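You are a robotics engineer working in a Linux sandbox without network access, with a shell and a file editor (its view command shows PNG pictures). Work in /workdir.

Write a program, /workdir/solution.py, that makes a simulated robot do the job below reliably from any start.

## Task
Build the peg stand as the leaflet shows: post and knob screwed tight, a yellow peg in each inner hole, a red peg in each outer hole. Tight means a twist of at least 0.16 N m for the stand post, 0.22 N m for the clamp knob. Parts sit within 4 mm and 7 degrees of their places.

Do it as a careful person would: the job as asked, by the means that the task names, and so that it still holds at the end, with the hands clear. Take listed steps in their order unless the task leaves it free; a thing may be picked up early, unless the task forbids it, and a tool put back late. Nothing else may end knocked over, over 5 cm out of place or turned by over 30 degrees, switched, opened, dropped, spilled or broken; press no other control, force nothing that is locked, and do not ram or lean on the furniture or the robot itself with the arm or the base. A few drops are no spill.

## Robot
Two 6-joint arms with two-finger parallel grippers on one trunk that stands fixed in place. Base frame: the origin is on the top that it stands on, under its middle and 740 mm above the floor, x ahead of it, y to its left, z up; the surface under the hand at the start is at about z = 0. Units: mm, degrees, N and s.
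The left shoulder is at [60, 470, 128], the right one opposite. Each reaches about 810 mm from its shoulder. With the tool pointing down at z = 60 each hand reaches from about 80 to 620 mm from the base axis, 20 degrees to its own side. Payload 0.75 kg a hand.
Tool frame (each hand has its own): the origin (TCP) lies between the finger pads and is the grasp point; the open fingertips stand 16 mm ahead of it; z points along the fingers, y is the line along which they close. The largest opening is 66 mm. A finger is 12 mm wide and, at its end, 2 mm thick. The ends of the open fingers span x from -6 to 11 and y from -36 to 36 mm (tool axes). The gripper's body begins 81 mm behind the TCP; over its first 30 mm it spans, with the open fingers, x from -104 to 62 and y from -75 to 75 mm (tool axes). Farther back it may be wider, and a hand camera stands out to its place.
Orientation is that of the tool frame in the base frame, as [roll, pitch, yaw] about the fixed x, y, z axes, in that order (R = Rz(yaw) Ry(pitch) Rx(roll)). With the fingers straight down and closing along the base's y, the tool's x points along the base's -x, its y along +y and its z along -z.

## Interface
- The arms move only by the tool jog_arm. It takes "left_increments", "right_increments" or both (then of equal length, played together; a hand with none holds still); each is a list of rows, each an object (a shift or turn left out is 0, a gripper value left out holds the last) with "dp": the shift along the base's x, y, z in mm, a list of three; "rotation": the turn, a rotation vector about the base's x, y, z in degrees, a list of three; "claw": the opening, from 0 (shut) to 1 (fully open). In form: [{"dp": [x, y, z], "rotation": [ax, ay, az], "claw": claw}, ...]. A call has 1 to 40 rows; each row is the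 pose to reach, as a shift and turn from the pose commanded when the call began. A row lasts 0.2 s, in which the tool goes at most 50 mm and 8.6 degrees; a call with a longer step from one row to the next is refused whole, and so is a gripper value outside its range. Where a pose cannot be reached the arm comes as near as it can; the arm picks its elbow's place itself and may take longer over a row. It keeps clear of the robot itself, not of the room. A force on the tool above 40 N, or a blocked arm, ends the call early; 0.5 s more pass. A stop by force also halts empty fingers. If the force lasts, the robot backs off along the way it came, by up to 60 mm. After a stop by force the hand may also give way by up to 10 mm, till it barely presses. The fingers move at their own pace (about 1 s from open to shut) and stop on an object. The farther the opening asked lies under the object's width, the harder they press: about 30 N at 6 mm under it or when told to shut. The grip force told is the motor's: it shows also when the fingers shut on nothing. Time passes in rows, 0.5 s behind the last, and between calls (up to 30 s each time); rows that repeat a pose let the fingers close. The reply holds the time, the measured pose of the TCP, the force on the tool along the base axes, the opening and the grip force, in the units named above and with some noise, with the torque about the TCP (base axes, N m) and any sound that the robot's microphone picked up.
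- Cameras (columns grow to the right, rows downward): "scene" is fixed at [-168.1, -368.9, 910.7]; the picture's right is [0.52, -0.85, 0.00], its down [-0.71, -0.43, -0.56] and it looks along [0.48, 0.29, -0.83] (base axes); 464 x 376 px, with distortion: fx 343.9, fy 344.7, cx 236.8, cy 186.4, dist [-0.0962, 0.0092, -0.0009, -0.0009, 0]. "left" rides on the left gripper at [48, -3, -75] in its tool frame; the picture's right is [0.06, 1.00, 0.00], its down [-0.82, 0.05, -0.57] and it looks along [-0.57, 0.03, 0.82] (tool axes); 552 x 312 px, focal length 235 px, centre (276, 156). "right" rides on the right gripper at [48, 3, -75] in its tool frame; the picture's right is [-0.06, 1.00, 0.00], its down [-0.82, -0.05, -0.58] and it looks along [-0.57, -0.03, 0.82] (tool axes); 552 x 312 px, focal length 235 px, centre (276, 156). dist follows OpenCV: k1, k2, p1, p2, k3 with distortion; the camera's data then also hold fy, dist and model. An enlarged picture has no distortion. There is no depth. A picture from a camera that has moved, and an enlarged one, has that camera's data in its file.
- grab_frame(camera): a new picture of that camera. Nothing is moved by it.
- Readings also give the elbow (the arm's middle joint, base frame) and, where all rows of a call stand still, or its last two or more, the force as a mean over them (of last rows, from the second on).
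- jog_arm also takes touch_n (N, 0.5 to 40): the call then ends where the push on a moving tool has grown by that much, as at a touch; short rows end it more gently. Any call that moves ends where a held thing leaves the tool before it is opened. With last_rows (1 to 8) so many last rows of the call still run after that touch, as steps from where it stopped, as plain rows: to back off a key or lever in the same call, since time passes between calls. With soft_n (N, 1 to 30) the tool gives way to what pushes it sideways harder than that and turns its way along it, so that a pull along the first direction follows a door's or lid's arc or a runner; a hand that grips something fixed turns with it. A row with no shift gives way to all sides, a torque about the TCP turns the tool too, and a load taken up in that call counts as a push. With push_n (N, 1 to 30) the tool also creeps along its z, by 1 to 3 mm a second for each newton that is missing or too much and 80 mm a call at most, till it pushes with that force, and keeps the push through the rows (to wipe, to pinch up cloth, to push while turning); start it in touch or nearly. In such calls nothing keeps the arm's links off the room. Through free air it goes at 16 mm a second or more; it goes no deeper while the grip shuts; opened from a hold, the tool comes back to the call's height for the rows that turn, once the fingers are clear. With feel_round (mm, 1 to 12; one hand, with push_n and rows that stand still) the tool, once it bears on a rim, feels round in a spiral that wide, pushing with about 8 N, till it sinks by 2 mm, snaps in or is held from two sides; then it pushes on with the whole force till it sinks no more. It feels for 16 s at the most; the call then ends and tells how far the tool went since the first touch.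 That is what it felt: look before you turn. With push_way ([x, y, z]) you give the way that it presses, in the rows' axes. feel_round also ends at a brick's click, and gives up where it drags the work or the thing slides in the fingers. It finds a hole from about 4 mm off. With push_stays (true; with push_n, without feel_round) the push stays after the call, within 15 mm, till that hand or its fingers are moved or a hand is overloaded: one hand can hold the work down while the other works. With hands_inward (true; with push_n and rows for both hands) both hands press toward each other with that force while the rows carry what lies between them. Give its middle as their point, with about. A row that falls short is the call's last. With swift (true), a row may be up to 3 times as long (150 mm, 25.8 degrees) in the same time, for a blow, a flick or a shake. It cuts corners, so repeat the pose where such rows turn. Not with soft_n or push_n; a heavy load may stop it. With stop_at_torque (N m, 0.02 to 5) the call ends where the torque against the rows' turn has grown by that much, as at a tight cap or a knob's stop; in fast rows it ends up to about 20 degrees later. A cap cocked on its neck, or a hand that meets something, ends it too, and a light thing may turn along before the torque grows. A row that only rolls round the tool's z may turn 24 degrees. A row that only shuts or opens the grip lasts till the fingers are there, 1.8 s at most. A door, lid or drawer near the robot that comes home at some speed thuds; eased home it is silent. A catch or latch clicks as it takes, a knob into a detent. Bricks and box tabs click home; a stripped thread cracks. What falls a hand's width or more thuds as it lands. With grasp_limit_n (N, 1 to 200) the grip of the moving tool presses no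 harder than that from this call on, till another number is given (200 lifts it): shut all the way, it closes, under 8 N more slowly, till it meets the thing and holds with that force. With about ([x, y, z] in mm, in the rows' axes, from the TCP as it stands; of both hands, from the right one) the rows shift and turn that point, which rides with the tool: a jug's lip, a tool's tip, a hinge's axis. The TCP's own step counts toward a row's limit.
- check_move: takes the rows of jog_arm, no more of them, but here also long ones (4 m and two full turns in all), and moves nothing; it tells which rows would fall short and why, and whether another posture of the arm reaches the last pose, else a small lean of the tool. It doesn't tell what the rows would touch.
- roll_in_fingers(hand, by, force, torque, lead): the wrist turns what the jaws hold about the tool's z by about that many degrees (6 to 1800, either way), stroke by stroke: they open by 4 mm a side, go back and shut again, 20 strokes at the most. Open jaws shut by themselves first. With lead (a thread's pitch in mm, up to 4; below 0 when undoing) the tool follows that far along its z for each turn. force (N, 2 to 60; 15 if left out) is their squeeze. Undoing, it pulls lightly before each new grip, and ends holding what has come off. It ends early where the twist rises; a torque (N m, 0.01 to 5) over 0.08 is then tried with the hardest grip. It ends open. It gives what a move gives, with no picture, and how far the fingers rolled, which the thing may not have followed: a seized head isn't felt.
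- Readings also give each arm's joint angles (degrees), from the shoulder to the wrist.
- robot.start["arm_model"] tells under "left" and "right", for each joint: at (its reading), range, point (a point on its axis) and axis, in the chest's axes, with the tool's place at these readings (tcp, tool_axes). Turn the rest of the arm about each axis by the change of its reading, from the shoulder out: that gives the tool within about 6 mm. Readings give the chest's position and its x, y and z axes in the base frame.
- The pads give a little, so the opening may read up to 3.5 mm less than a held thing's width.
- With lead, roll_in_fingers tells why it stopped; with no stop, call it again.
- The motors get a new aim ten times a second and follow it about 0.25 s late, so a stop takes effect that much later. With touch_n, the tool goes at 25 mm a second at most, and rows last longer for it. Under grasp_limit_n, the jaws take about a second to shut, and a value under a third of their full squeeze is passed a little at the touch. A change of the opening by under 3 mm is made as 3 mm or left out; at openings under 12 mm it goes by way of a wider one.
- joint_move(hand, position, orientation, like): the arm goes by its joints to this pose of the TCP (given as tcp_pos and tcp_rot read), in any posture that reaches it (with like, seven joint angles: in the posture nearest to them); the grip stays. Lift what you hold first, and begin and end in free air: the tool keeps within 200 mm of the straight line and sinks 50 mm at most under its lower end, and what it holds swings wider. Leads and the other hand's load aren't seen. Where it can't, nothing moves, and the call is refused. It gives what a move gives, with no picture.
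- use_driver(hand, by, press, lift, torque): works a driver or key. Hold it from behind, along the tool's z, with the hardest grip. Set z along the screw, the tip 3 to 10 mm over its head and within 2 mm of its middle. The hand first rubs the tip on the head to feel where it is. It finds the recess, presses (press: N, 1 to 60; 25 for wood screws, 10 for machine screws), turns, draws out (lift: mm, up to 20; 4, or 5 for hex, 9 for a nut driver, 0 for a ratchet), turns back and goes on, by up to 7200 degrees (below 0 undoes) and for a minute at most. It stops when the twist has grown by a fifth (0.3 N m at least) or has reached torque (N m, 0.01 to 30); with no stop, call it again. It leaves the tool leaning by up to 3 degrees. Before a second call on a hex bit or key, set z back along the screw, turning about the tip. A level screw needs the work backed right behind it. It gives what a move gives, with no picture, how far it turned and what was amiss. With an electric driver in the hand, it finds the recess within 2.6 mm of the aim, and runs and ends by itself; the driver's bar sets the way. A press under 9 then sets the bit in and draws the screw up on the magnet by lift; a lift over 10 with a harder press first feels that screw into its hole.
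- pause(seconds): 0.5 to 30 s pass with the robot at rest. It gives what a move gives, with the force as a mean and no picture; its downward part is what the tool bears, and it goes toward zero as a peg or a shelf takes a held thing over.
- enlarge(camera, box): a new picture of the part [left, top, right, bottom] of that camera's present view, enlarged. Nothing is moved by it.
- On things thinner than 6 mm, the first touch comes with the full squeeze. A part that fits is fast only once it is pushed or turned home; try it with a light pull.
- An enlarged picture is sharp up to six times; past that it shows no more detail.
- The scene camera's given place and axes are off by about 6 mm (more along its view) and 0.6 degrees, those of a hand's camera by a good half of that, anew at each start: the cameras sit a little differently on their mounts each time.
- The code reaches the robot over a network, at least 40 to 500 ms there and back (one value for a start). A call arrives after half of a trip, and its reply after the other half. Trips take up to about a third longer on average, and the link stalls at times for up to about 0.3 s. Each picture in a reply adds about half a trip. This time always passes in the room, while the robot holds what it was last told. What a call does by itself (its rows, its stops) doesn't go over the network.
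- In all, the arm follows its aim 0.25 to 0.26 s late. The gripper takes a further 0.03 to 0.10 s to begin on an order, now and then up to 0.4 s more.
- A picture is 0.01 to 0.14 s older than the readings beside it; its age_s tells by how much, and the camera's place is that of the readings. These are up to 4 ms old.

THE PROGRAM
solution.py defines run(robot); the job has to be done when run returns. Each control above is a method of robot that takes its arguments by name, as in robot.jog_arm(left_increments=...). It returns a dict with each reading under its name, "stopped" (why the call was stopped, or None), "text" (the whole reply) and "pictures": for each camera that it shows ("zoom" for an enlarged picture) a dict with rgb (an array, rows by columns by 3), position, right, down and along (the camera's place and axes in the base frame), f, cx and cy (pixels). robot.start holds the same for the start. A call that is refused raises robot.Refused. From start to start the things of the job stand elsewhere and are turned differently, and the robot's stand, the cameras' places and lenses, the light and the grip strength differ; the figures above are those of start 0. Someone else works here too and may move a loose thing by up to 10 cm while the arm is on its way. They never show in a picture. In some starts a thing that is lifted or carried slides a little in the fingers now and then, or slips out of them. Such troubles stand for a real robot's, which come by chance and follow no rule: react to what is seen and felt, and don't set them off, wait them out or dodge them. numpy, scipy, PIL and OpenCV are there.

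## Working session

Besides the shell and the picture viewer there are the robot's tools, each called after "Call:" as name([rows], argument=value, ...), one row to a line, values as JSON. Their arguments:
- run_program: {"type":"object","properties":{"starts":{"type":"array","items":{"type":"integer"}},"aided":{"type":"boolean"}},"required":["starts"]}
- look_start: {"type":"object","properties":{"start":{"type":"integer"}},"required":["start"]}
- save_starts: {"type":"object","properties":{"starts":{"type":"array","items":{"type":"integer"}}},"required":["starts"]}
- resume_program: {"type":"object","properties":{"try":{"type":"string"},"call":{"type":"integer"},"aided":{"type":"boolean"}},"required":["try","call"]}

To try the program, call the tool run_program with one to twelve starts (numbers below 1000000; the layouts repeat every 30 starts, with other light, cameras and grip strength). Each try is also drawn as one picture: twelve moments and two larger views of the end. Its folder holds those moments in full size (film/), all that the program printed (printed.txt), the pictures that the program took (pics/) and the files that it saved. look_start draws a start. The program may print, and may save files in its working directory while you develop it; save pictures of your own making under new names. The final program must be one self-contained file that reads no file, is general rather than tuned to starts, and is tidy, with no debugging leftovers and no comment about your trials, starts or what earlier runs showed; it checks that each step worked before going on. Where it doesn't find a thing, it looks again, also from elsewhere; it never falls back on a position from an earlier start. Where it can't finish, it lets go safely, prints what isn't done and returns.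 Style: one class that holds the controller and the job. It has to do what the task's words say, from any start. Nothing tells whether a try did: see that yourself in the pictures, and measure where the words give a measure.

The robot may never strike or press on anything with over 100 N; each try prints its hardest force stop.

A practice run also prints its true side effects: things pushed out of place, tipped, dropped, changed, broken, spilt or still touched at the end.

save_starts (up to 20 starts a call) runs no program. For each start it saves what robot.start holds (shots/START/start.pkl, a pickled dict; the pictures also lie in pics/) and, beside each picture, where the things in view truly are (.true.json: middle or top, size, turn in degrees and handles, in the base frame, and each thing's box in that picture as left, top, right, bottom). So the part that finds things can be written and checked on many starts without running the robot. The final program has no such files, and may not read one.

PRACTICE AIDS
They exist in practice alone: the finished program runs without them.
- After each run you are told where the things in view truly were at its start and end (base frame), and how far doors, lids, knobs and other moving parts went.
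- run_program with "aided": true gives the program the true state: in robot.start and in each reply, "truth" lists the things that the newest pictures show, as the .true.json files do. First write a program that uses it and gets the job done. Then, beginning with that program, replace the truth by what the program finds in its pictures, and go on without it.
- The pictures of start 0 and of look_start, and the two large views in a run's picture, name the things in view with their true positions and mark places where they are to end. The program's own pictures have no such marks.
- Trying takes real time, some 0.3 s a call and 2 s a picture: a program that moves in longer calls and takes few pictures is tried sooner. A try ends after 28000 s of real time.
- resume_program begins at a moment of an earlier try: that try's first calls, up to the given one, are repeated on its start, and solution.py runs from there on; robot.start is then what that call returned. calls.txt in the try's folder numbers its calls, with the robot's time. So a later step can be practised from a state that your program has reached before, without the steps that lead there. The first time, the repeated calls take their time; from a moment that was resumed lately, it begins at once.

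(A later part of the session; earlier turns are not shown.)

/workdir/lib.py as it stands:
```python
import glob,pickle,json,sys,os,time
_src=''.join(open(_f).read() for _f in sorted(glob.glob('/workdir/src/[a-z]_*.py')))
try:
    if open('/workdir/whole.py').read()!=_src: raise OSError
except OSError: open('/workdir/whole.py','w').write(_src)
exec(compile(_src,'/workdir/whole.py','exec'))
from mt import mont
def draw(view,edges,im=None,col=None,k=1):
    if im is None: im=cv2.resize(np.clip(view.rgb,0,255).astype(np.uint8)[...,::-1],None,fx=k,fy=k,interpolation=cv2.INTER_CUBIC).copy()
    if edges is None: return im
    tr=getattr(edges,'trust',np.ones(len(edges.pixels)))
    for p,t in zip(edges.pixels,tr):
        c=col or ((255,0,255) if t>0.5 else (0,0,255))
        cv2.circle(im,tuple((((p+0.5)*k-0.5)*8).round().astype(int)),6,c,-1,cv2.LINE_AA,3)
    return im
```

```bash
cd /workdir; cat src/g_job.py; cat src/f_grasp.py
```

```text
# ---------------------------------------------------------------- the controller and the job

Trouble = RuntimeError  # raised where a step did not work
PARTS = {**{kind: kind for kind in ("foot", "post", "hub", "knob")},
         **{f"{kind} {i}": kind for kind in ("yellow", "red", "arm") for i in (1, 2, 3, 4)}}
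SPOTS = {"left": [(-100, 70), (90, 60), (80, 280), (-130, 270)], "right": [(-70, -260), (110, -210), (110, -40), (-110, -60)]}
SEARCH = [(x, y) for x in (-290, -130, 60) for y in (-520, -330, -160, 0, 160, 330, 520) if x > -200 or 100 < abs(y) < 300]
SHELF = np.array([(x, y, 0.0) for x in range(-285, 286, 30) for y in range(-525, 346, 30)])
MEETING_POINTS = [(330, -90, 230), (450, 0, 200), (330, 0, 430), (300, 90, 230)]
CANOPY, STAND_HEIGHT, HOVER, LEAST_ROOM, FITS, STROKE = 255.0, 295.0, 22.0, 7.0, 0.55, 300 * DEG
HUB_TURN, MOST_FAILURES = 0 * DEG, 25
SIDES = [("left", 438), ("right", 480)]  # how near to which shoulder the stand should be: for screwing, for the pegs


class PegStand:
    def __init__(self, robot):
        self.robot = robot
        self.world = Record(nodes={}, cov=np.zeros((0, 0)))
        self.parts, self.seated, self.tight, self.lost, self.arms, self.snags = {}, {}, set(), {}, {}, []
        self.mat, self.table, self.floor, self.side, self.inspected = None, None, 0.0, None, False
        self.random = np.random.default_rng(0)
        for hand in HANDS:
            self.arms[hand] = self.world.nodes[hand] = Record(
                hand=hand, at=reserve(self.world, ARM_ERRORS), errors=np.zeros(len(ARM_ERRORS)), model=None,
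                q=np.zeros(6), lag=np.zeros(6), touching=False, held=None, oriented=False)
            put(self.world, hand + " fingers", hand, np.eye(4), spread((1.0, 0.2, 0.5), 0.05))
        self.read(robot.start)
        self.lenses = {camera: make_view(picture) for camera, picture in robot.start["pictures"].items()}
        put(self.world, "scene camera", None, self.lenses["scene"].told, spread((6, 6, 14), 0.6))
        for hand, arm in self.arms.items():
            arm.mount = inverse(arm.told) @ self.lenses[hand].told
            put(self.world, hand + " camera", hand, arm.mount, spread((2.5, 2.5, 5.0), 0.35))

    # ------------------------------------------------------------ readings and motion

    def read(self, reply):
        for hand, arm in self.arms.items():
            arm.told = pose(reply[hand + "_tcp_pos"],
                            Rotation.from_euler("xyz", reply[hand + "_tcp_rot"], degrees=True).as_matrix())
            q = sharpen(hand, np.delete(reply[hand + "_joint angles"], 2) * DEG * MIRROR[hand], arm.told)
            moved, arm.q = q - arm.q, q
            arm.lag, arm.drag = arm.lag - moved, friction(hand, q)
            if not arm.touching:
                arm.lag = np.where(np.abs(moved) > 0.3 * DEG, np.sign(moved) * arm.drag, arm.lag.clip(-arm.drag, arm.drag))
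            arm.effects, arm.residue = joint_effects(hand, q), inverse(chain(hand, q)[0]) @ arm.told
            arm.opening = reply[hand + "_gripper_width"]
            arm.force, arm.torque = np.array(reply[hand + "_force"]), np.array(reply[hand + "_wrist_torque"])
            arm.model = gripper(round(arm.opening * 2) / 2)
            fade(self.world, arm, np.maximum(np.abs(moved) - 0.05 * DEG, 0) @ [1, 1, 1, 1, 1, 0.02])
        return reply

    def at(self, name, within=None):
        return where(self.world, name, within)

    def lead(self, hand, path, push=None, **options):
        """Leads the joints through postures, one in each row, with their friction and sag allowed for.

        With push, a force, the tool is expected to touch something and ends pressing on it with that force."""
        arm = self.arms[hand]
        path, start, rows = [arm.q, *path], joint_command(hand, arm.q, arm.lag), []
        pressing = np.zeros(6) if push is None else strain(hand, path[-1], push)
        stored = arm.lag - arm.lag.clip(-arm.drag, arm.drag)
        for i in range(1, len(path)):
            ahead = path[min(i + 2, len(path) - 1)] - path[max(0, min(i - 1, len(path) - 5))]
            share = min(1.0, i / min(4, len(path) - 1))
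            lag = friction(hand, path[i]) * np.clip(ahead / (0.06 * DEG), -1, 1) + stored + share * (pressing - stored)
            T = joint_command(hand, path[i], lag)
            rows.append({"dp": (T[:3, 3] - start[:3, 3]).tolist(),
                         "rotation": (turn_vector(T @ inverse(start)) / DEG).tolist()})
        reply = self.robot.jog_arm(**{hand + "_increments": rows}, **options)
        arm.lag, arm.touching = lag + path[-1] - arm.q, push is not None
        if self.read(reply)["stopped"]:
            for arm in self.arms.values():
                arm.lag, arm.touching = GIVE * gravity_moments(*chain(arm.hand, arm.q)), True
        return reply

    def roll(self, hand, angle, step, **options):
        """Turns the last joint alone."""
        start = self.arms[hand].q
        path = np.linspace(start, start + np.eye(6)[5] * angle, 2 + int(abs(angle) / step))
        return self.lead(hand, list(path[1:]), swift=bool(step > 6 * DEG), **options)

    def follow(self, hand, poses, **options):
        """Leads the tool through true poses, one in each row."""
        path = [self.arms[hand].q]
        for T in poses:
            q, miss = edge_toward(self.arms[hand], T, path[-1])
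            if miss > 6:
                raise Trouble(f"the {hand} hand cannot follow its path")
            path.append(q)
        return self.lead(hand, path[1:], **options)

    def glide(self, hand, goal, pace=20.0, **options):
        """Moves the tool along a straight line, by at most pace (mm) in a row."""
        start = self.at(hand)
        distance, angle = gap_between(start, goal)
        count = int(np.clip(1 + max(distance / pace, angle / (5 * DEG)), 3, 40))
        return self.follow(hand, [between(start, goal, (i + 1) / count) for i in range(count)], **options)

    def settle(self, hand, goal, within):
        """Corrects the tool's pose until it is within a distance of the goal; that distance grows with each try."""
        for enough in np.arange(within, 2.4, 0.3):
            distance, angle = gap_between(self.at(hand), goal)
            if distance < enough and angle < 0.5 * enough * DEG or self.glide(hand, goal)["stopped"]:
                break

    def set_jaws(self, hand, opening, force=200):
        rows = [{"claw": float(np.clip(opening / 66, 0, 1))}]
        return self.read(self.robot.jog_arm(**{hand + "_increments": rows}, grasp_limit_n=force))

    def hop(self, hand, goal):
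        """Lets the robot itself take the joints to a posture, which it can do through a straight wrist."""
        T = joint_command(hand, goal, friction(hand, goal) * np.sign(goal - self.arms[hand].q))
        self.arms[hand].touching = False
        return self.read(self.robot.joint_move(
            hand=hand, position=T[:3, 3].tolist(), like=np.insert(goal * MIRROR[hand] / DEG, 2, 0).tolist(),
            orientation=Rotation.from_matrix(T[:3, :3]).as_euler("xyz", degrees=True).tolist()))

    def swing(self, hand, goal):
        """Moves the joints straight to a posture, and tells whether they got there."""
        start = self.arms[hand].q
        if min(start[4] * np.sign(goal[4]), abs(goal[4])) > 10 * DEG:
            tools = chain(hand, np.linspace(start, goal, 11))[0]
            steps = np.array([gap_between(a, b) for a, b in zip(tools, tools[1:])]) / [36, 6 * DEG]
            count = 3 + int(10 * steps.max())
            shares = np.cumsum(np.minimum(np.minimum(np.arange(count) + 1, count - np.arange(count)), 3))
            path = start + np.outer(shares / shares[-1], goal - start)
            moves = (self.lead(hand, list(rows)) for rows in np.array_split(path, 1 + count // 26))
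        else:
            line = np.linspace(start, goal, 101)
            bent = np.r_[np.flatnonzero(np.abs(line[:, 4]) > STRAIGHT_WRIST), 100]
            stops = {bent[np.abs(bent - i).argmin()] for i in np.linspace(0, 100, 2 + int(sweep(goal - start) / 300))[1:]}
            moves = (self.hop(hand, line[i]) for i in sorted(stops))
        with contextlib.suppress(self.robot.Refused):
            for reply in moves:
                if reply["stopped"]:
                    raise Trouble(f"the {hand} arm was stopped on its way")
        return gap_between(self.arms[hand].told, chain(hand, goal)[0])[0] < 22

    # ------------------------------------------------------------ keeping clear

    def obstacles(self, hand, ignore=()):
        """Points on all that this hand and its load must not touch, but for some parts, the trunk or the other hand."""
        other, points = self.arms[other_hand(hand)], [carry(self.mat, FURNITURE)] + [TRUNK.skin] * ("trunk" not in ignore)
        if other.hand not in ignore:
            points += [carry(link_poses(other.hand, other.q)[1], FOREARM_BODY.skin),
                       carry(self.at(other.hand), gripper_skin(2 * round(other.opening / 2)))]
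        points += [carry(self.at(name), part.model.skin) for name, part in self.parts.items()
                   if name not in ignore and part.parent != hand]
        return cloud(np.vstack(points))

    def load(self, hand):
        """The held part's model and its pose in the tool's frame, or None."""
        held = self.arms[hand].held
        return held and (self.parts[held].model, self.at(held, hand))

    def gap(self, model, T, obstacles, limit):
        """The clearance, up to a limit, of a body from the table, the mat and the obstacles."""
        corners = carry(inverse(self.mat) @ T, model.corners)
        return gap_to(model.planes, T, obstacles, min(limit, (corners[:, 2] - ground(corners).clip(self.floor)).min()))

    def room(self, hand, q, obstacles, opening=None, load=None, nimble=0.0):
        """The least clearance, up to what travel needs, of a hand, its forearm and its load in a posture.

        The fingers' ends may come nearer to things by nimble."""
        arm = self.arms[hand]
        T, (upper_arm, forearm) = true_tool(arm, arm.errors, q)[0], link_poses(hand, q)
        model = gripper(2 * round((arm.opening if opening is None else opening) / 2))
        ends = carry(inverse(self.table), np.vstack([carry(upper_arm, UPPER_ARM_BODY.corners), carry(T, model.body.corners)]))
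        least = min(TRAVEL_ROOM, (ends @ WALLS[:, :3].T + WALLS[:, 3]).min())
        least = self.gap(model.ends, T, obstacles, least - nimble) + nimble
        least = self.gap(FOREARM_BODY, forearm, obstacles, self.gap(model.bulk, T, obstacles, least))
        return self.gap(load[0], T @ load[1], obstacles, least) if load else least

    def route(self, hand, goal, wanted, attempts):
        """Postures that lead to the goal posture with the wanted clearance, or None.

        Ways are grown from both ends until they meet; near the ends there may be as little room as at them."""
        arm, load, checks = self.arms[hand], self.load(hand), {}
        for obstacles in (self.obstacles(hand, ("trunk",)), self.obstacles(hand)):
            checks[tuple(self.room(hand, q, obstacles, load=load) for q in (arm.q, goal))] = obstacles

        def free(q):
            away = wanted * sweep(q - [arm.q, goal]) / 350
            return all(self.room(hand, q, obstacles, load=load) >= min(wanted, *(away + [min(room - 1, 0.7 * room) for room in rooms]))
                       for rooms, obstacles in checks.items())

        def clear(a, b):
            line = np.linspace(a, b, 2 + int(sweep(b - a) / (8 + wanted / 2)))[1:]
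            return all(map(free, line[np.argsort((np.arange(len(line)) * 0.382 + 0.5) % 1)]))

        def step_aside(q, length):
            T = true_tool(arm, arm.errors, q)[0]
            ways = [Z, unit((SHOULDER[hand] - T[:3, 3]) * [1, 1, 0]), -T[:3, 2], unit(self.random.normal(size=3))]
            moved = nearest(arm, shifted(T, length * unit(self.random.random(4) ** 2 @ ways)), q)
            if moved is None or sweep(moved - q) > 4 * length or self.random.random() < 0.3:
                moved = q + length * unit(self.random.normal([0, -0.7, 0, 0, 0, 0])) / LEVERS
            return np.clip(moved, *(JOINT_RANGE + [2 * DEG, -2 * DEG]).T)

        if clear(arm.q, goal):
            return [goal]
        trees = [[[arm.q]], [[goal]]]
        for attempt in range(attempts):
            side = attempt % 2
            own = trees[side][int(len(trees[side]) * self.random.random() ** 0.7) if attempt > 12 else 0]
            q = step_aside(own[-1], self.random.uniform(30, 170))
            if abs(q[4]) < STRAIGHT_WRIST or q[2] < min(35 * DEG, own[-1][2]) or not clear(own[-1], q):
                continue
            trees[side].append(own + [q])
            for branch in sorted(trees[1 - side], key=lambda branch: sweep(branch[-1] - q))[:2]:
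                if clear(branch[-1], q):
                    way, stops = (own + [q] + branch[::-1])[::-1 if side else 1], []
                    while len(way) > 1:
                        way = way[next(i for i in range(len(way) - 1, 0, -1) if i == 1 or clear(way[0], way[i])):]
                        stops.append(way[0])
                    return stops
        return None

    def travel(self, hand, goal):
        """Takes the arm through free air to a posture."""
        for _ in range(3):
            efforts = ((TRAVEL_ROOM, 400), (14, 600), (LEAST_ROOM + 1, 1500))
            stops = next(filter(None, (self.route(hand, goal, *effort) for effort in efforts)), None)
            if not stops:
                break
            if all(self.swing(hand, stop) for stop in stops):
                return
        raise Trouble(f"no free way for the {hand} hand")

    def park(self, hand):
        """Takes the hand to its own side, out of the other's way."""
        arm, obstacles = self.arms[hand], self.obstacles(hand)
        for x, aside, z in ((220, 30, 300), (190, -30, 340), (170, 30, 390)):
            T = pose(SHOULDER[hand] * [1, 1, 0] + [x, aside * np.sign(SHOULDER[hand][1]), z], pointing(0))
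            if gap_between(self.at(hand), T)[0] < 30:
                return
            goal = nearest(arm, T, np.zeros(6))
            if goal is not None and self.room(hand, goal, obstacles, load=self.load(hand)) >= TRAVEL_ROOM:
                return self.travel(hand, goal)

    # ------------------------------------------------------------ looking

    def picture(self, camera, points=None, margin=12.0):
        """An enlarged picture that shows these points, or else the camera's whole view."""
        lens = self.lenses[camera]
        low, high = np.zeros(2), lens.size
        if points is not None:
            seen = carry(inverse(self.at(camera + " camera")), points)
            pixels, border = project(lens, seen), margin * lens.f / np.maximum(seen[:, 2:], 40)
            low, high = (pixels - border).min(0).clip(0, lens.size), (pixels + border).max(0).clip(0, lens.size)
        size = (lens.size * np.clip(((high - low) / lens.size).max(), 1 / 5, 1)).round()
        corner = ((low + high - size) / 2).clip(0, lens.size - size).round()
        view = make_view(self.robot.enlarge(camera=camera, box=[int(v) for v in (*corner, *(corner + size))])["pictures"]["zoom"])
        view.camera, view.hand, view.robot = camera + " camera", camera if camera in HANDS else None, [(None, TRUNK, pose())]
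        for hand, arm in self.arms.items():
            if hand == camera:
                arm.residue = inverse(chain(hand, arm.q)[0]) @ view.told @ inverse(arm.mount)
                view.robot.append((hand + " fingers", arm.model.fingers, pose()))
            else:
                view.robot.append((hand + " fingers", arm.model.body, pose()))
                view.robot += [(None, *link) for link in zip((UPPER_ARM_BODY, FOREARM_BODY), link_poses(hand, arm.q))]
        return view

    def orient(self, view, reach, degrees):
        """Brings a camera and the mat roughly into line."""
        (C, G_camera), (M, G_mat) = locate(self.world, view.camera), locate(self.world, "mat")
        found = find_mat(view, C, M, reach, np.arange(-degrees, degrees + 0.1) * DEG)
        ways = sight_lines(view, view.size * [[0.3, 0.15], [0.7, 0.15], [0.5, 0.55]]) @ C[:3, :3].T
        points = C[:3, 3] + ways * (MAT_TOP - C[2, 3]) / ways[:, 2:]
        seen, expected = carry(inverse(C), points), carry(inverse(C) @ M @ inverse(found), points)
        rows = np.vstack([pixel_rows(view, p) for p in expected]) @ adjoint(inverse(C)) @ (G_mat - G_camera)
        correct(self.world, rows, (project(view, seen) - project(view, expected)).ravel(), np.repeat(6 * view.f / seen[:, 2], 2))

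    def match(self, view, name=None, rivals=()):
        """Updates the estimate from a picture, and gives how well (0 to 1) each part in view fits.

        Rivals are other poses for one part; one in which it fits clearly better, with all it carries, is taken."""
        view.screens = (view.robot + [("mat", model, pose()) for model in (*RAILS, *RACKS, LEAFLET)]
                        + [(other, part.model, pose()) for other, part in self.parts.items()])

        def mark(T):
            self.parts[name].T = T
            sights = [sighting(view, other, self.parts[other].model) for other in self.family(name)]
            surprise = fit(self.world, sights, least=0.3)[2]
            trust = np.concatenate([np.zeros(10), *(s.edges.trust for s in sights if s.edges is not None)])
            return trust.mean() - surprise / 1000 - max(0, self.sunk(name) - 6) / 50

        if len(rivals):
            poses = [self.parts[name].T, *rivals]
            self.parts[name].T = poses[np.argmax([max(mark(poses[0]) + 0.04, 0.45), *map(mark, rivals)])]
        sights = [sighting(view, other, part.model) for other, part in self.parts.items()]
        sights += [sighting(view, "mat", model) for model in (MAT, *RAILS, *RACKS)]
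        if view.hand:
            sights += [sighting(view, view.hand + " fingers", tip) for tip in self.arms[view.hand].model.tips]
        delta, cov, view.surprise = fit(self.world, sights)
        if view.surprise < 150:
            absorb(self.world, delta, cov)
        self.mat, view.pose = self.at("mat"), self.at(view.camera, "mat")
        view.robot = [(None, model, self.at(owner, "mat") @ place) for owner, model, place in view.robot]
        view.sights = [s for s in sights if s.edges is not None]
        return collections.defaultdict(float, {s.name: s.quality * (view.surprise < 150) for s in view.sights})

    def sunk(self, name):
        """How far a part, as it is thought to lie, reaches into the mat or the table."""
        corners = carry(self.at(name, "mat"), self.parts[name].model.corners)
        return max(0, (ground(1.02 * corners) - corners[:, 2]).max())

    def family(self, name):
        """A part and all that it carries."""
        return [name] + [child for other, part in self.parts.items() if part.parent == name for child in self.family(other)]

    def look(self, hand, name, rivals=()):
        return self.match(self.picture(hand, carry(self.at(name), self.parts[name].model.corners), 15), name, rivals)

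    def viewpoint(self, hand, points, distances, wish):
        """A free posture from which the camera sees the points; wish gives a cost for each direction of sight."""
        arm, obstacles, load, other = self.arms[hand], self.obstacles(hand), self.load(hand), self.arms[other_hand(hand)]
        eyes = np.mean(points, 0) - np.multiply.outer(distances, ATTITUDES @ CLEAR_SIGHT)
        q = reach(arm, pose(eyes - ATTITUDES @ arm.mount[:3, 3], ATTITUDES))
        cost = awkwardness(q) + sweep(np.nan_to_num(q) - arm.q) / 900 + wish(ATTITUDES @ CLEAR_SIGHT)[:, None]
        cost += 0.4 * np.arange(len(distances))[:, None, None]
        likely = cost.min(-1) < cost.min() + 8
        screens = [(other.model.body, self.at(other.hand)), (FOREARM_BODY, link_poses(other.hand, other.q)[1])]
        screens += [(self.parts[name].model, self.at(name)) for name in self.seated]
        for point in points:
            entry = np.array([ray_entry(model.planes, carry(inverse(T), point), carry(inverse(T), eyes[likely]))
                              for model, T in screens])
            cost[likely] += 8 / len(points) * ((entry > 0.08) & (entry < 1)).any(0)[:, None]
        cost[~likely] += 8
        for index in cheapest(cost, 400):
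            if self.room(hand, q[index], obstacles, load=load) >= TRAVEL_ROOM:
                return q[index]
        raise Trouble(f"no viewpoint for the {hand} hand")


# ---------------------------------------------------------------- grasps and seats

ROUND = spin(Z, np.arange(0, 360, 15) * DEG)
PEGS = ("yellow", "red")
ALIKE = {**dict.fromkeys(SHAPES, ROUND), **dict.fromkeys(PEGS, ROUND[::12]), "hub": ROUND[::6], "arm": ROUND[:1]}  # turns that change nothing
LOOKALIKES = {"arm": spin(X, np.array([math.pi]), -6 * Z),
              **dict.fromkeys(PEGS, np.concatenate([ROUND[2:12:2], pose(np.outer([5, 10, 16, 23, 30, 38, 46], Z))]))}
# Where the pads may close: the point between them, the line along which they close, the width there, a cost for
# putting the part in when it is held there, and the least and greatest angle of the fingers from straight down.
PEG_HOLDS = [((0, 0, z), T[:3, 1], 25, *rest) for T in ROUND[:12] for z, *rest in ((74, 0, 0, 60), (68, 1, 70, 110))]
HOLDS = {"post": [((0, 0, z), Y, 22, abs(z - 105) / 60, 0, 180) for z in (75, 105, 135)],
         "hub": [((0, 0, 13), Y, 58, 0, 0, 180), ((-21, 0, 13), Y, 17, 0.8, -170, 180)],
         "knob": [((0, 0, 19), Y, 31.8, 0, 0, 70), ((0, 0, 14), Y, 31.8, 1, 80, 120), ((0, 0, 2), Y, 48.4, 3, 0, 180)],
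         "arm": [((x, 0, -6), *rest, -170, 180) for x, *rest in ((45, Y, 27, 0), (89, Y, 27, 2.5), (43, Z, 11.3, 0.5), (89, Z, 11.3, 2.5))],
         **dict.fromkeys(PEGS, PEG_HOLDS)}
GOOD_ENOUGH, TOO_DEAR = 5.5, 14.0  # costs of a move: up to which it is made with one grasp, and at all
BACK, RISE = 55.0, 60.0  # how far the hand stands off before it grasps, and how far it lifts


def seat(on, places, depth, play, pivot, rest=0.0, gap=0.0, tip=(0, 0, 0), aim=0.7, keyed=False, snug=0.0):
    """How a part fits on another. Its tip, aimed that closely, sinks by depth, the last of it snugly; it is let go
    from a gap and rests that much above its place until it is screwed down; it has some play about a pivot; and
    unless it is keyed, it may be turned any way about its axis."""
    return Record(on=on, places=places, depth=depth, play=spread(*play), pivot=np.array(pivot, float), rest=rest,
                  gap=gap, tip=np.array(tip, float), aim=aim, keyed=keyed, snug=snug)


SEATS = {"post": seat("foot", [pose(26.3 * Z)], 8.7, (0.3, (0.8, 0.8, 0)), 5 * Z, rest=5.0),
         "hub": seat("post", [pose(200 * Z)], 46.0, ((0.8, 0.8, 0.3), (0.7, 0.7, 4)), 0 * Z, gap=4.0),
         "arm": seat("hub", [Q @ pose([12.15, 0, 34]) for Q in QUARTERS], 18.0, ((0.4, 0.4, 0.8), (1.2, 2.5, 1.2)),
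                     (6.5, 0, -20), tip=(6.5, 0, -29.6), keyed=True),
         "knob": seat("post", [pose(234 * Z)], 4.3, (0.7, (2, 2, 0)), 0 * Z, rest=7.7),
         **{colour: seat("arm", [pose([x, 0, -61.7]) @ QUARTERS[1]], 61.4, (0.5, (1.5, 1.5, 4)), 61 * Z, aim=1.0, keyed=True, snug=14.0)
            for colour, x in zip(PEGS, (63, 115))}}
# What is screwed: the twist it needs (N m), the height of the TCP on it, its width there, its pitch, the most strokes.
SCREWS = {"post": Record(twist=0.16, height=208.0, width=32.0, pitch=1.25, strokes=11),
          "knob": Record(twist=0.22, height=24.5, width=31.8, pitch=1.0, strokes=17)}


@functools.lru_cache(maxsize=None)
def grasps(kind):
    """The tool's poses in a part's frame at which the hand holds it and touches it nowhere else."""
    found, points = [], SHAPES[kind].skin
    for (centre, across, width, lever, least, most), side, depth in itertools.product(HOLDS[kind], (1, -1), (7, 11, 13.5)):
        hand = gripper(width + 3.6)
        for angle in np.arange(least, most + 1, 10) * DEG:
            way = hinge(across, -angle) @ (Y if across[2] else -Z)
            T = pose(centre, np.c_[np.cross(side * across, way), side * across, way]) @ pose([-1.5, 0, -depth])
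            inside = carry(inverse(T), points)
            if clearance(hand.ends.planes, inside).min() > 1.3 and clearance(hand.bulk.planes, inside).min() > 5:
                found.append(Record(T=T, width=width, opening=float(np.clip(width + 16, 36, 66)), lever=lever,
                                    cost=((depth - 7) / 5) ** 2, tilt=abs(angle), askew=np.eye(4)))
    return found


@functools.lru_cache(maxsize=None)
def loose_grasps(kind):
    """The grasps, and more with the hand leaning sideways, so that the part turns as the fingers close."""
    leans = [spin(X, angle * DEG, 7 * Z) for angle in (-14, 14)]
    return grasps(kind) + [Record(**{**vars(hold), "T": hold.T @ S, "askew": S, "cost": hold.cost + 4})
                           for hold in grasps(kind) for S in leans]


@functools.lru_cache(maxsize=None)
def lying(kind):
    """The poses over the mat's middle in which a part can be put down."""
    model, found = SHAPES[kind], []
    for R, level, period in RESTS[kind] + [(LYING, 0, 360)] * (kind == "hub"):
        if level < 50 and not (kind == "arm" and 0.3 < abs(R[2, 1]) < 0.9):
            T = lay_down(model, pose(R=R) @ pose(-model.middle), [])
            found += list(spin(Z, np.arange(0, period, 30) * DEG) @ T)
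    return np.array(found)


def cheapest_hold(own, steps, limit=TOO_DEAR):
    """The cost and first stance of the best hold, each with its own cost, for all of the steps (see stances)."""
    bound, found = own + sum(step.bound for step in steps), None
    for (k,) in cheapest(bound, 200):
        if bound[k] > limit - 0.3:
            break
        if all(step.best(k) for step in steps) and own[k] + sum(step.best(k).cost for step in steps) < limit:
            limit, found = own[k] + sum(step.best(k).cost for step in steps), steps[0].best(k)
    return limit, found
```

```bash
cd /workdir; cat devjob.py; cat mk sm lg; ./sm 040 | head -120
```

```text
"""development wrapper: logging and checkpoints"""
from lib import *
import traceback
np.set_printoptions(linewidth=200,suppress=True,precision=1)
KIND={'weighted foot':'foot','arm hub':'hub','clamp knob':'knob','red hanging peg':'red','yellow hanging peg':'yellow','peg arm':'arm','stand post':'post'}
class Tap:
    def __init__(s,robot,n=0): s.r=robot; s.n=n; s.start=robot.start; s.Refused=robot.Refused; s.t=0; s.truth=robot.start.get('truth'); s.last=None; pickle.dump(robot.start,open('start.pkl','wb')) if not hasattr(robot,'replay') else 0
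    def __getattr__(s,name):
        if name.startswith('__'): raise AttributeError(name)
        def f(**k):
            s.n+=1
            try: r=getattr(s.r,name)(**k)
            except s.Refused as e: note('REFUSED',name,e); raise
            s.t=r.get('time_s',s.t); s.truth=r.get('truth',s.truth); s.last=r
            if name!='enlarge':
                with open('calls.pkl','ab') as fh: pickle.dump((s.n,name,k,{a:b for a,b in r.items() if a not in('text','pictures','truth')}),fh)
            extra=[l for l in r['text'].split('\n') if not l.startswith(('hardest press','stops so far','left_','right_','time_s','chest','left joints','right joints')) and name!='enlarge']
            if extra or r.get('stopped'): note('  <%s>'%name,r.get('stopped'),' | '.join(extra)[:300])
            return r
        return f
CUR=[None]; LOG=[]
def note(*a):
    if not LOG: LOG.append(open('log.txt','a'))
    t=CUR[0]; print('[%d %.0fs]'%(t.n,t.t) if t else '',*[round(x,2) if isinstance(x,float) else x for x in a],file=LOG[0],flush=True)
import lib; lib.note=note
def pr(T): return '%s %s'%(T[:3,3],Rotation.from_matrix(T[:3,:3]).as_euler('xyz',degrees=True))
def restore(s,f):
    s.side=None; s.inspected=False; s.snags=[]
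    s.__dict__.update(pickle.load(open(f,'rb'))); s.__dict__.setdefault('table',s.mat)
    for n,p in s.world.nodes.items():
        if n in PARTS: p.model=SHAPES[PARTS[n]]
class Dev(PegStand):
    def __init__(s,robot,state=None):
        tap=CUR[0]=Tap(robot)
        if state:
            restore(s,state); tap.n=s.n; s.robot=tap; getattr(lib,'upgrade',lambda s:0)(s); hasattr(robot,'replay') or s.read(robot.start)
        else: super().__init__(tap)
    def save(s,tag):
        s.n=s.robot.n; d={k:v for k,v in s.__dict__.items() if k!='robot' and not callable(v)}
        pickle.dump(d,open(f'ck_{tag}.pkl','wb')); note('checkpoint',tag,'call',s.n)
    def match(s,view,*a,**k):
        r=super().match(view,*a,**k); im=draw(view,None)
        os.makedirs('o',exist_ok=True)
        with open('sights.pkl','ab') as fh: pickle.dump((s.robot.n,{x.name:(s.at(x.name,view.camera),x.quality) for x in view.sights}),fh)
        for x in view.sights: draw(view,x.edges,im)
        cv2.imwrite('o/%04d.jpg'%s.robot.n,im,[1,85])
        note('  see',view.camera[0],'f%d'%view.f,'chi %.0f'%view.surprise,' '.join('%s:%.0f'%(x.name.replace(' fingers','F').replace(' ','').replace('yellow','y').replace('red','r'),100*x.quality) for x in view.sights if x.edges.share>0.2 and x.name!='mat'),'mat',[int(100*x.quality) for x in view.sights if x.name=='mat' and len(x.edges.points)>25])
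        return r
    def terr(s,n):
        """estimate less truth"""
        if n not in s.parts: return ''
        c=carry(s.at(n),s.parts[n].model.middle); tr=[t for t in s.robot.truth or [] if KIND.get(t['name'])==PARTS[n]]
        if not tr: return '%s at %s'%(n,c)
        t=min(tr,key=lambda t:norm(t['centre']-c))
        return '%s true %s tilt %s yaw %.0f err %s dtilt %.1f'%(n,np.array(t['centre']),t['tilt'],t['yaw'],c-t['centre'],angle_between(s.at(n)[:3,2],Z)/DEG-t['tilt'])
    def est(s,n):
        T=s.at(n); return '%s mid %s z %s yaw %.1f'%(n,carry(T,s.parts[n].model.middle),T[:3,2]/DEG,bearing(T[:3,0])/DEG)
    def err(s,h,T):
        A=s.at(h); return '%s %s'%(A[:3,3]-T[:3,3],turn_vector(A@inverse(T))/DEG)
    def F(s,h): return 'F %s M %s'%(s.arms[h].force,(s.arms[h].torque*100))
    def lead(s,h,path,push=None,**k):
        a=s.arms[h]; before=(a.q.copy(),a.lag.copy(),a.touching,a.drag.copy()); r=super().lead(h,path,push,**k)
        with open('leads.pkl','ab') as fh: pickle.dump((s.robot.n,h,before,np.array(path),push,a.q.copy(),bool(r['stopped']),a.held),fh)
        return r
    def glide(s,h,goal,*a,**k):
        d=goal[:3,3]-s.at(h)[:3,3]; r=super().glide(h,goal,*a,**k); note('   glide',h[0],d,'err',s.err(h,goal),'F',s.arms[h].force,'push' if 'push' in k else ''); return r
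    def roll(s,h,*a,**k):
        r=super().roll(h,*a,**k); note('   roll',h[0],'%.0f'%(s.arms[h].q[5]/DEG),'twist %.2f'%s.twist(h),'F',s.arms[h].force,'open',s.arms[h].opening); return r
    def set_jaws(s,h,o,*a):
        r=super().set_jaws(h,o,*a); note('   jaws',h[0],o,'->',s.arms[h].opening,r[h+'_gripper_force']); return r
    def travel(s,h,g):
        n=s.robot.n; t=time.process_time(); super().travel(h,g); note('   travel',h[0],traceback.extract_stack()[-2].name,g/DEG,'calls',s.robot.n-n,'miss %.1f'%sweep(g-s.arms[h].q),'cpu %.1f'%(time.process_time()-t))
    def look(s,h,n,*a):
        r=super().look(h,n,*a); note('    ',s.terr(n)); return r
    def see_stand(s,h,p,*a):
        r=super().see_stand(h,p,*a); n=s.arms[other_hand(h)].held or list(s.seated)[-1]; note('    ',s.terr(n))
        so=getattr(s,'socket',None)
        if so and so.on in s.parts and n in s.parts:
            T=inverse(so.T)@s.at(n,so.on); tip=SEATS[PARTS[n]].tip
            note('    ',s.terr(so.on),'| tip',carry(T,tip)-tip,'lean',T[:2,2]/DEG,'sd',np.sqrt(np.diag(doubt(s.world,n,so.on,tip))[:3]))
        return r
    def pick(s,n,st):
        note('PICK',n,st.hand,'cost %.1f'%st.cost,'w',st.hold.width,'T',st.hold.T[:3,3],'tilt %.0f'%(st.hold.tilt/DEG)); super().pick(n,st); note('  picked, slip',s.err(st.hand,s.at(n)@st.hold.T))
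    def insert(s,st,so):
        s.socket=so; note('INSERT',s.arms[st.hand].held,st.hand,so.on,so.index,'cost %.1f'%st.cost); super().insert(st,so)
    def put_down(s,st): note('PUT DOWN',st.hand,pr(inverse(s.mat)@st.frame)); super().put_down(st)
    def next_step(s):
        s.steps=getattr(s,'steps',0)+1; s.save('%02d'%s.steps); st=super().next_step()
        if st and not hasattr(st,'func'): st=functools.partial(lambda _,f=st:f(),0); st.func.__name__=st.func.__defaults__[0].__name__
        tr={KIND.get(t['name']):t for t in s.robot.truth or []}; note('  yaws',*['%s %s'%(k,tr[k]['yaw']) for k in ('foot','post','hub','knob') if k in tr])
        if st: note('STEP',st.func.__name__,st.args)
        if getattr(s,'fails',0)>=getattr(lib,'STOP_FAILS',99) or (st and getattr(lib,'STOP_AT',None) in [(st.func.__name__,st.args[0])]): raise Stop
        return st
    def recover(s):
        e=sys.exc_info()[1]; s.fails=getattr(s,'fails',0)+1
        note('TROUBLE',e,[f.name for f in traceback.extract_tb(e.__traceback__)][1:]); super().recover()
class Stop(BaseException): pass
def go(robot,state=None):
    j=Dev(robot,state)
    if state: j.survey=lambda:0; j.fails=0
    try: j.work()
    except Stop: print('stopped')
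    except Exception: note('CRASH',traceback.format_exc()); print('CRASH',traceback.format_exc()[-400:])
#!/bin/bash
# mk [state] [fails] [stop_at]
cat > /workdir/solution.py <<E
import sys; sys.path.insert(0,'/workdir')
import devjob, lib
def run(robot):
    lib.STOP_FAILS=${2:-4}; lib.STOP_AT=${3:-None}
    devjob.go(robot, state=$( [ -n "$1" ] && echo "'/workdir/runs/$1.pkl'" || echo None))
E
#!/bin/bash
# one-line summary of each try of a run
for d in /workdir/runs/$1_*; do echo "== $(basename $d): $(grep -E 'STEP|TROUBLE|CRASH|PUT DOWN' $d/log.txt | sed -E "s/^\[([0-9]+) [0-9]+s\] /\1:/; s/STEP //; s/fit_part \('(.)[a-z]*',\)/\U\1/; s/slide_stand.*/slide/; s/screw .*/screw/; s/PUT DOWN.*/down/; s/seek \('([a-z0-9 ]*).*/seek \1/; s/TROUBLE (.*) \[.*'([a-z_]*)'\]/!!\1@\2/" | tr '\n' ' ')"; done
#!/bin/bash
# lg run from to [width]
awk -v a=$2 -v b=$3 '{n=substr($1,2)+0; if(n>=a&&n<=b) print}' /workdir/runs/$1/log.txt | grep -v checkpoint | sed -E 's/(left|right)F:[0-9]+ ?//g; s/ +/ /g; s/\[ /[/g; s/ \]/]/g' | cut -c1-${4:-170}
== 040_start65: 27:slide 47:slide 66:P 121:screw 192:H 226:A 271:A 319:A 374:A 407:K 444:screw 540:slide 557:Y 588:press_home ('yellow 1',) 602:Y 635:Y 670:Y 705:R 739:R 777:R 811:R 850:inspect (0,) 
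== 040_start67: 27:slide 44:P 87:screw 156:H 204:A 239:A 273:A 307:A 337:K 380:screw 475:slide 494:slide 515:Y 545:Y 582:press_home ('yellow 3',) 592:!!the right hand cannot follow its path@follow 594:press_home ('yellow 3',) 602:!!the right hand cannot follow its path@follow 604:press_home ('yellow 3',) 612:!!the right hand cannot follow its path@follow 614:press_home ('yellow 3',) 622:!!the right hand cannot follow its path@follow 624:Y 663:Y 701:R 738:R 773:R 807:press_home ('red 3',) 822:R 856:inspect (0,) 
== 040_start69: 27:slide 36:down 42:slide 61:P 94:screw 158:H 169:down 209:A 240:!!the left hand cannot follow its path@follow 242:A 285:A 297:!!the arm 4 is not where it was@lose 299:seek arm 4 303:A 316:!!the left arm was stopped on its way@swing 319:seek arm 1 321:A 352:A 382:A 415:K 450:screw 538:slide 561:Y 599:press_home ('yellow 1',) 605:!!the right hand cannot follow its path@follow 607:press_home ('yellow 1',) 616:!!the left hand cannot follow its path@follow 618:press_home ('yellow 1',) 623:!!the right hand cannot follow its path@follow 625:press_home ('yellow 1',) 
== 040_start74: 27:slide 36:down 43:slide 62:P 105:screw 165:H 199:A 238:A 270:A 308:A 342:K 375:screw 463:slide 491:Y 535:Y 569:Y 601:Y 636:R 679:R 715:press_home ('red 2',) 720:!!the right hand cannot follow its path@follow 722:press_home ('red 2',) 727:!!the left hand cannot follow its path@follow 729:press_home ('red 2',) 734:!!the right hand cannot follow its path@follow 736:press_home ('red 2',) 741:!!the left hand cannot follow its path@follow 743:R 777:R 815:inspect (0,) 
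== 040_start77: 27:slide 43:P 134:screw 195:H 225:A 263:A 297:A 330:A 362:K 423:screw 509:slide 527:slide 542:Y 575:press_home ('yellow 1',) 586:!!the left hand cannot follow its path@follow 588:press_home ('yellow 1',) 600:Y 633:press_home ('yellow 4',) 638:!!the left hand cannot follow its path@follow 640:press_home ('yellow 4',) 644:!!the left hand cannot follow its path@follow 646:press_home ('yellow 4',) 650:!!the left hand cannot follow its path@follow 652:press_home ('yellow 4',) 656:!!the left hand cannot follow its path@follow 658:Y 691:Y 728:press_home ('yellow 2',) 739:!!the right hand cannot follow its path@follow 741:press_home ('yellow 2',) 
== 040_start79: 27:slide 44:P 81:screw 142:H 179:A 236:!!the right hand cannot follow its path@follow 240:A 245:!!the arm 3 is not where it was@lose 247:seek arm 3 251:A 286:!!the arm 4 lies otherwise in the hand than planned@measure 289:A 303:!!the arm 4 lies otherwise than planned@pick 306:A 332:A 340:!!the arm 3 is not where it was@lose 342:seek arm 3 346:A 382:A 390:!!the left arm was stopped on its way@swing 392:A 
== 040_start81: 27:slide 42:P 78:screw 153:H 185:A 224:A 264:A 321:A 359:K 426:screw 526:slide 549:Y 587:press_home ('yellow 1',) 593:!!the right hand cannot follow its path@follow 595:press_home ('yellow 1',) 603:!!the left hand cannot follow its path@follow 605:press_home ('yellow 1',) 612:!!the right hand cannot follow its path@follow 614:press_home ('yellow 1',) 618:!!the right hand cannot follow its path@follow 620:Y 653:Y 689:press_home ('yellow 3',) 695:!!the left hand cannot follow its path@follow 697:press_home ('yellow 3',) 701:!!the left hand cannot follow its path@follow 703:press_home ('yellow 3',) 
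== 040_start82: 27:slide 36:down 44:slide 55:down 61:slide 77:P 112:screw 174:H 207:A 240:A 271:A 307:A 320:down 357:K 387:screw 484:slide 505:Y 543:press_home ('yellow 1',) 549:!!the right hand cannot follow its path@follow 551:press_home ('yellow 1',) 560:!!the left hand cannot follow its path@follow 562:press_home ('yellow 1',) 567:!!the right hand cannot follow its path@follow 569:press_home ('yellow 1',) 573:!!the right hand cannot follow its path@follow 575:Y 608:Y 643:press_home ('yellow 4',) 648:!!the right hand cannot follow its path@follow 650:press_home ('yellow 4',) 654:!!the right hand cannot follow its path@follow 656:press_home ('yellow 4',) 
== 040_start83: 27:slide 36:down 43:slide 54:down 62:slide 80:P 111:screw 171:H 206:A 237:A 284:A 318:A 349:K 383:screw 470:slide 497:Y 545:Y 579:press_home ('yellow 4',) 586:!!the right hand cannot follow its path@follow 588:press_home ('yellow 4',) 601:Y 636:Y 673:R 707:R 747:press_home ('red 4',) 752:!!the left hand cannot follow its path@follow 754:press_home ('red 4',) 759:!!the right hand cannot follow its path@follow 761:press_home ('red 4',) 765:!!the right hand cannot follow its path@follow 767:press_home ('red 4',) 772:!!the left hand cannot follow its path@follow 774:R 810:R 850:inspect (0,) 
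== 040_start86: 27:slide 37:down 45:slide 62:P 98:screw 161:H 196:A 252:A 287:A 325:A 355:K 363:!!the knob lies otherwise than planned@pick 366:K 406:screw 496:slide 514:Y 548:Y 586:press_home ('yellow 3',) 600:Y 632:press_home ('yellow 4',) 639:!!the right hand cannot follow its path@follow 641:press_home ('yellow 4',) 645:!!the right hand cannot follow its path@follow 647:press_home ('yellow 4',) 651:!!the right hand cannot follow its path@follow 653:press_home ('yellow 4',) 657:!!the right hand cannot follow its path@follow 659:Y 694:R 727:R 761:press_home ('red 1',) 766:!!the left hand cannot follow its path@follow 768:press_home ('red 1',) 
== 040_start87: 27:slide 37:down 43:slide 60:P 94:screw 163:H 192:A 226:A 260:A 296:A 305:!!the arm 1 lies otherwise than planned@pick 307:A 310:!!the arm 1 lies otherwise than planned@pick 312:A 320:!!the arm 1 is not rightly between the fingers@grip 323:A 326:!!the arm 1 is not where it was@lose 328:seek arm 1 331:A 343:down 380:K 416:screw 512:slide 539:slide 567:Y 600:press_home ('yellow 1',) 606:!!the right hand cannot follow its path@follow 608:press_home ('yellow 1',) 621:Y 653:press_home ('yellow 4',) 658:!!the right hand cannot follow its path@follow 660:press_home ('yellow 4',) 
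== 040_start89: 27:slide 36:down 42:slide 58:P 92:screw 163:H 194:A 231:A 261:A 299:A 332:K 378:screw 463:slide 486:Y 524:press_home ('yellow 3',) 530:!!the left hand cannot follow its path@follow 532:press_home ('yellow 3',) 536:!!the left hand cannot follow its path@follow 538:press_home ('yellow 3',) 543:!!the right hand cannot follow its path@follow 545:press_home ('yellow 3',) 549:!!the right hand cannot follow its path@follow 551:Y 583:Y 618:Y 665:press_home ('yellow 1',) 679:R 713:press_home ('red 2',) 718:!!the left hand cannot follow its path@follow 720:press_home ('red 2',) 724:!!the left hand cannot follow its path@follow 726:press_home ('red 2',) 
```

```bash
cd /workdir; ./lg 040_start79 179 250 190
```

```text
[179 319s] see l f672 chi 4 post:71 hub:86 y3:81 y4:89 r3:80 r4:85 mat []
[179 319s] hub true [246. 74. 251.] tilt 0 yaw -65 err [-2. -0.9 -0.5] dtilt 0.1
[179 319s] post true [245. 74. 157.] tilt 0 yaw -166 err [-1.9 -1.7 0.8] dtilt 0.5 | tip [1.5 -0.2 -1.] lean [0.5 0.4] sd [0.4 0.6 0.5]
[179 319s] yaws foot -20.0 post -166.0 hub -65.0 knob -44.0
[179 319s] STEP fit_part ('arm',)
[179 319s] PICK arm 3 left cost 1.0 w 27 T [92.8 0. -19.] tilt 170
[180 325s] travel r park [-10.3 -23.8 99.8 3.8 103.7 -8.9] calls 1 miss 8.8 cpu 0.1
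[181 327s] jaws l 43.0 -> 43.5 0.1
[183 333s] travel l pick [-65.9 -4.5 124.9 8.6 54.2 122.8] calls 2 miss 4.1 cpu 0.1
[184 333s] see l f426 chi 15 foot:85 arm3:87 arm4:88 mat [85, 78]
[184 333s] arm 3 true [249. 189. 23.] tilt 180 yaw 167 err [-0.6 -0.7 0.4] dtilt -0.5
[185 335s] glide l [5.8 -1.8 -33.5] err [0.2 -0.7 -0.3] [0.5 -0.1 0.] F [1.4 -1.1 3.3] 
[186 335s] see l f345 chi 1 foot:84 arm3:87 mat [86, 81]
[186 335s] arm 3 true [249. 189. 23.] tilt 180 yaw 167 err [-0.5 -0.6 0.3] dtilt -0.3
[187 337s] glide l [3.7 0.5 -19.3] err [0.5 0. 0.2] [-0.6 -0.2 0.2] F [-0.3 -1.4 3.3] 
[188 339s] jaws l 0 -> 25.9 29.3
[189 341s] glide l [0. 0. 60.] err [0.2 0.2 0.3] [0.3 0.3 0.5] F [-1. -0.5 -4.4] 
[190 341s] see l f303 chi 12 foot:78 post:89 arm3:83 mat [82]
[190 341s] arm 3 true [248. 190. 83.] tilt 179 yaw 167 err [0.4 -0.4 0.6] dtilt 0.7
[190 341s] picked, slip [0.1 -0.3 -0.8] [-0.5 -0.3 0.4]
[192 353s] travel l regrip [-59.2 6.3 60.5 -1.8 54.2 121.2] calls 2 miss 3.2 cpu 0.3
[193 353s] see l f300 chi 11 knob:85 r4:82 arm3:84 mat [87]
[193 353s] arm 3 true [357. -4. 434.] tilt 130 yaw -180 err [0.7 0.4 1.5] dtilt -1.5
[193 353s] PICK arm 3 right cost 0.0 w 27 T [49.8 0. -0.7] tilt 30
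[194 354s] jaws r 43.0 -> 43.0 0.1
[200 363s] travel r pick [47.3 11.6 108.3 -12. -77. -68.5] calls 6 miss 4.3 cpu 0.1
[201 363s] see r f287 chi 1 arm3:86 mat []
[201 363s] arm 3 true [357. -4. 434.] tilt 129 yaw -180 err [-2.9 -1.3 1.] dtilt -1.6
[202 365s] glide r [6.4 16.1 23.2] err [0.3 -1. 0.7] [0.4 0. 0.] F [1.6 0.1 -5.] 
[203 365s] see r f235 chi 0 arm3:82 mat []
[203 365s] arm 3 true [357. -4. 434.] tilt 129 yaw -180 err [-2.6 -1.6 1.1] dtilt -1.3
[204 367s] glide r [6.4 13.7 12.3] err [0.6 -1.3 0.3] [0.1 -0. -0.2] F [-4.8 -6.8 -1.4] 
[205 369s] jaws r 0 -> 25.9 29.1
[206 370s] jaws l 43.0 -> 42.9 0.1
[207 372s] glide l [-23.7 40.3 28.9] err [0.4 0.8 -1.4] [0.1 0.4 0.] F [3.7 -7.9 6.7] 
[209 380s] travel l park [9.6 -24.1 99.9 -1.7 104. 10.7] calls 2 miss 12.8 cpu 0.1
[210 380s] see r f235 chi 0 arm3:77 mat []
[210 380s] arm 3 true [357. -4. 434.] tilt 129 yaw 180 err [-2.2 -1.2 1.1] dtilt -1.1
[210 380s] picked, slip [1.3 -0.5 -0.1] [-0.2 0.2 -0.3]
[210 380s] INSERT arm 3 right hub 2 cost 1.4
[216 392s] travel r insert [84.4 30.3 33.9 -22.7 97.8 -125.8] calls 6 miss 12.3 cpu 0.3
[217 392s] see r f235 chi 69 foot:75 hub:85 knob:84 y1:67 r1:79 r2:58 arm3:77 arm4:83 mat [80, 86, 87, 66]
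[217 392s] arm 3 true [172. 40. 291.] tilt 7 yaw -156 err [-1.3 -1. 1.3] dtilt -2.3
[218 394s] jaws l 66 -> 65.9 0.1
[219 398s] travel l watch [-58.3 -25. 106.7 -16.3 53.5 21.5] calls 1 miss 11.7 cpu 0.0
[220 398s] see l f504 chi 28 post:67 hub:87 y1:81 y2:82 y3:75 y4:80 r1:77 r2:81 r3:78 r4:76 arm3:82 mat [79, 73, 75]
[220 398s] arm 3 true [172. 41. 291.] tilt 7 yaw -156 err [-1. 0.1 0.1] dtilt -0.2
[220 398s] hub true [246. 74. 251.] tilt 0 yaw -65 err [-0.4 -1. -0.] dtilt 0.1 | tip [1.1 -0.3 45.3] lean [6.7 -0.2] sd [0.2 0.5 0.2]
[221 400s] glide r [4.6 0.9 -10.2] err [2. 0.4 -1.8] [0.1 0.1 0.] F [-0.4 -4.7 -0.7] 
[222 400s] see r f452 chi 23 foot:84 post:68 hub:84 arm3:85 arm4:84 mat [77, 85, 47]
[223 400s] see l f502 chi 10 post:72 hub:87 y1:80 y2:83 y3:81 y4:80 r1:80 r2:81 r3:81 r4:75 arm3:82 mat [80, 73, 76]
[223 400s] arm 3 true [177. 42. 280.] tilt 0 yaw -155 err [-0.9 -0.7 -0.9] dtilt 0.4
[223 400s] hub true [246. 74. 251.] tilt 0 yaw -65 err [-0.2 -1. -0.2] dtilt 0.1 | tip [-2.2 0.5 26.6] lean [0.3 0.1] sd [0.1 0.3 0.2]
[224 403s] glide r [-2.1 -0.2 0.6] err [-1.4 -0.6 2.3] [0.1 -0.1 0.2] F [-0.9 -11.7 -0.7] 
[225 404s] glide r [1.4 0.6 -5.3] err [2.2 0.6 -2.7] [-0.1 -0.3 -0.] F [1.7 17.7 7.7] 
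[226 405s] glide r [-2.2 -0.5 0.2] err [-1.6 0.2 1.9] [-0.1 0.1 -0.3] F [1.6 14.9 6.2] 
[227 407s] glide r [1.6 -0.2 6.6] err [0.4 -5.4 6.1] [0.4 -0.1 0.1] F [-2.2 -10.2 1.] 
[228 408s] glide r [-0.4 5.4 -12.1] err [-1.8 0.7 -0.1] [0.1 0. 0.3] F [1.9 13.6 7.2] 
[229 410s] glide r [1.8 -0.7 -2.4] err [0.6 -1. 3.3] [-0. 0.1 -0.2] F [2. 13.9 6.7] 
[230 411s] glide r [-0.6 1. 5.2] err [0.3 0.7 -3.1] [-0.1 -0.1 0.3] F [-1.7 -11.7 -0.8] 
[231 412s] glide r [-0.3 -0.7 -2.9] err [-0.2 0.5 -2.3] [-0.2 0.1 0.1] F [2.1 16.9 7.] 
[232 414s] glide r [0. 0. -10.9] err [0.4 -0.8 1.1] [-0. -0.2 0.2] F [3.5 17.1 7.3] push
[233 414s] see l f502 chi 8 post:78 hub:87 y1:83 y2:74 y3:75 y4:79 r1:78 r2:80 r3:82 r4:72 arm3:82 mat [81, 72, 76]
[233 414s] arm 3 true [175. 41. 265.] tilt 0 yaw -155 err [-0.9 0.2 -0.6] dtilt 0.3
[233 414s] hub true [246. 74. 251.] tilt 0 yaw -66 err [-0.1 -0.6 -0.1] dtilt 0.2 | tip [0.1 0.4 11.2] lean [-0.3 0.1] sd [0.3 0.8 0.4]
[234 416s] glide r [0. 0. -12.7] err [0.1 -0.5 0.9] [-0.1 -0.1 -0.1] F [2.5 16.1 7.5] push
[235 416s] see l f502 chi 4 post:76 hub:86 y1:85 y4:78 r1:79 r3:77 r4:64 arm3:84 mat [80, 69, 75]
[235 416s] arm 3 true [175. 41. 253.] tilt 0 yaw -156 err [-0.6 0.1 -0.3] dtilt 0.7
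[235 416s] hub true [246. 74. 251.] tilt 0 yaw -65 err [-0.2 -0.5 -0.] dtilt 0.2 | tip [-0.1 1.1 -0.6] lean [-0.4 0.6] sd [0.3 0.8 0.5]
[236 418s] jaws r 43.0 -> 42.9 0.0
[236 418s] TROUBLE the right hand cannot follow its path ['fit_part', 'insert', 'insert', 'let_go', 'glide', 'glide', 'follow']
[237 420s] glide l [-7.4 27.8 27.8] err [1.7 -4.5 -0.4] [0.3 0.3 0.1] F [-1.4 -2.1 -2.7] 
[238 422s] glide r [-14.2 -6.3 36.9] err [-0.4 -1. 2.4] [0. -0.3 0.2] F [-0.8 -11.6 -6.3] 
[239 422s] see s f452 chi 14 foot:77 knob:85 arm1:83 arm2:83 arm4:87 mat [77, 77, 83]
[240 422s] see s f1243 chi 22 foot:84 arm1:86 mat [83, 87]
[240 422s] yaws foot -20.0 post -166.0 hub -65.0 knob -44.0
[240 422s] STEP fit_part ('arm',)
[240 422s] PICK arm 3 left cost 0.1 w 27 T [42.8 0. 0.8] tilt 30
[242 432s] travel r park [-10.2 -23.8 99.9 3.9 103.6 -8.9] calls 2 miss 4.8 cpu 0.1
[243 433s] jaws l 43.0 -> 42.9 0.0
[244 437s] travel l pick [-54. 18.4 52.8 -34.8 107.4 85.] calls 1 miss 21.3 cpu 0.0
[245 437s] see l f422 chi 17 post:69 hub:60 y3:81 y4:82 r3:73 r4:80 arm3:24 mat [66, 67]
[245 437s] arm 3 true [174. 40. 248.] tilt 5 yaw -155 err [10.8 -5. 8.2] dtilt -2.4
[245 437s] TROUBLE the arm 3 is not where it was ['fit_part', 'pick', 'pick', 'lose']
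[246 437s] see s f453 chi 10 foot:77 y1:81 y3:83 y4:81 r2:75 r3:78 r4:82 arm1:83 arm2:82 arm4:88 mat [79, 73, 81, 44, 60]
[247 437s] see s f1243 chi 12 foot:81 y4:71 r3:79 arm1:87 mat [73, 86, 51]
[247 437s] yaws foot -20.0 post -166.0 hub -65.0 knob -44.0
[247 437s] STEP seek ('arm 3', array([-157.9, -9.4]))
[250 449s] travel l look_down [-58.7 11.8 56.3 -24.6 103.9 -109.9] calls 3 miss 8.0 cpu 0.1
```

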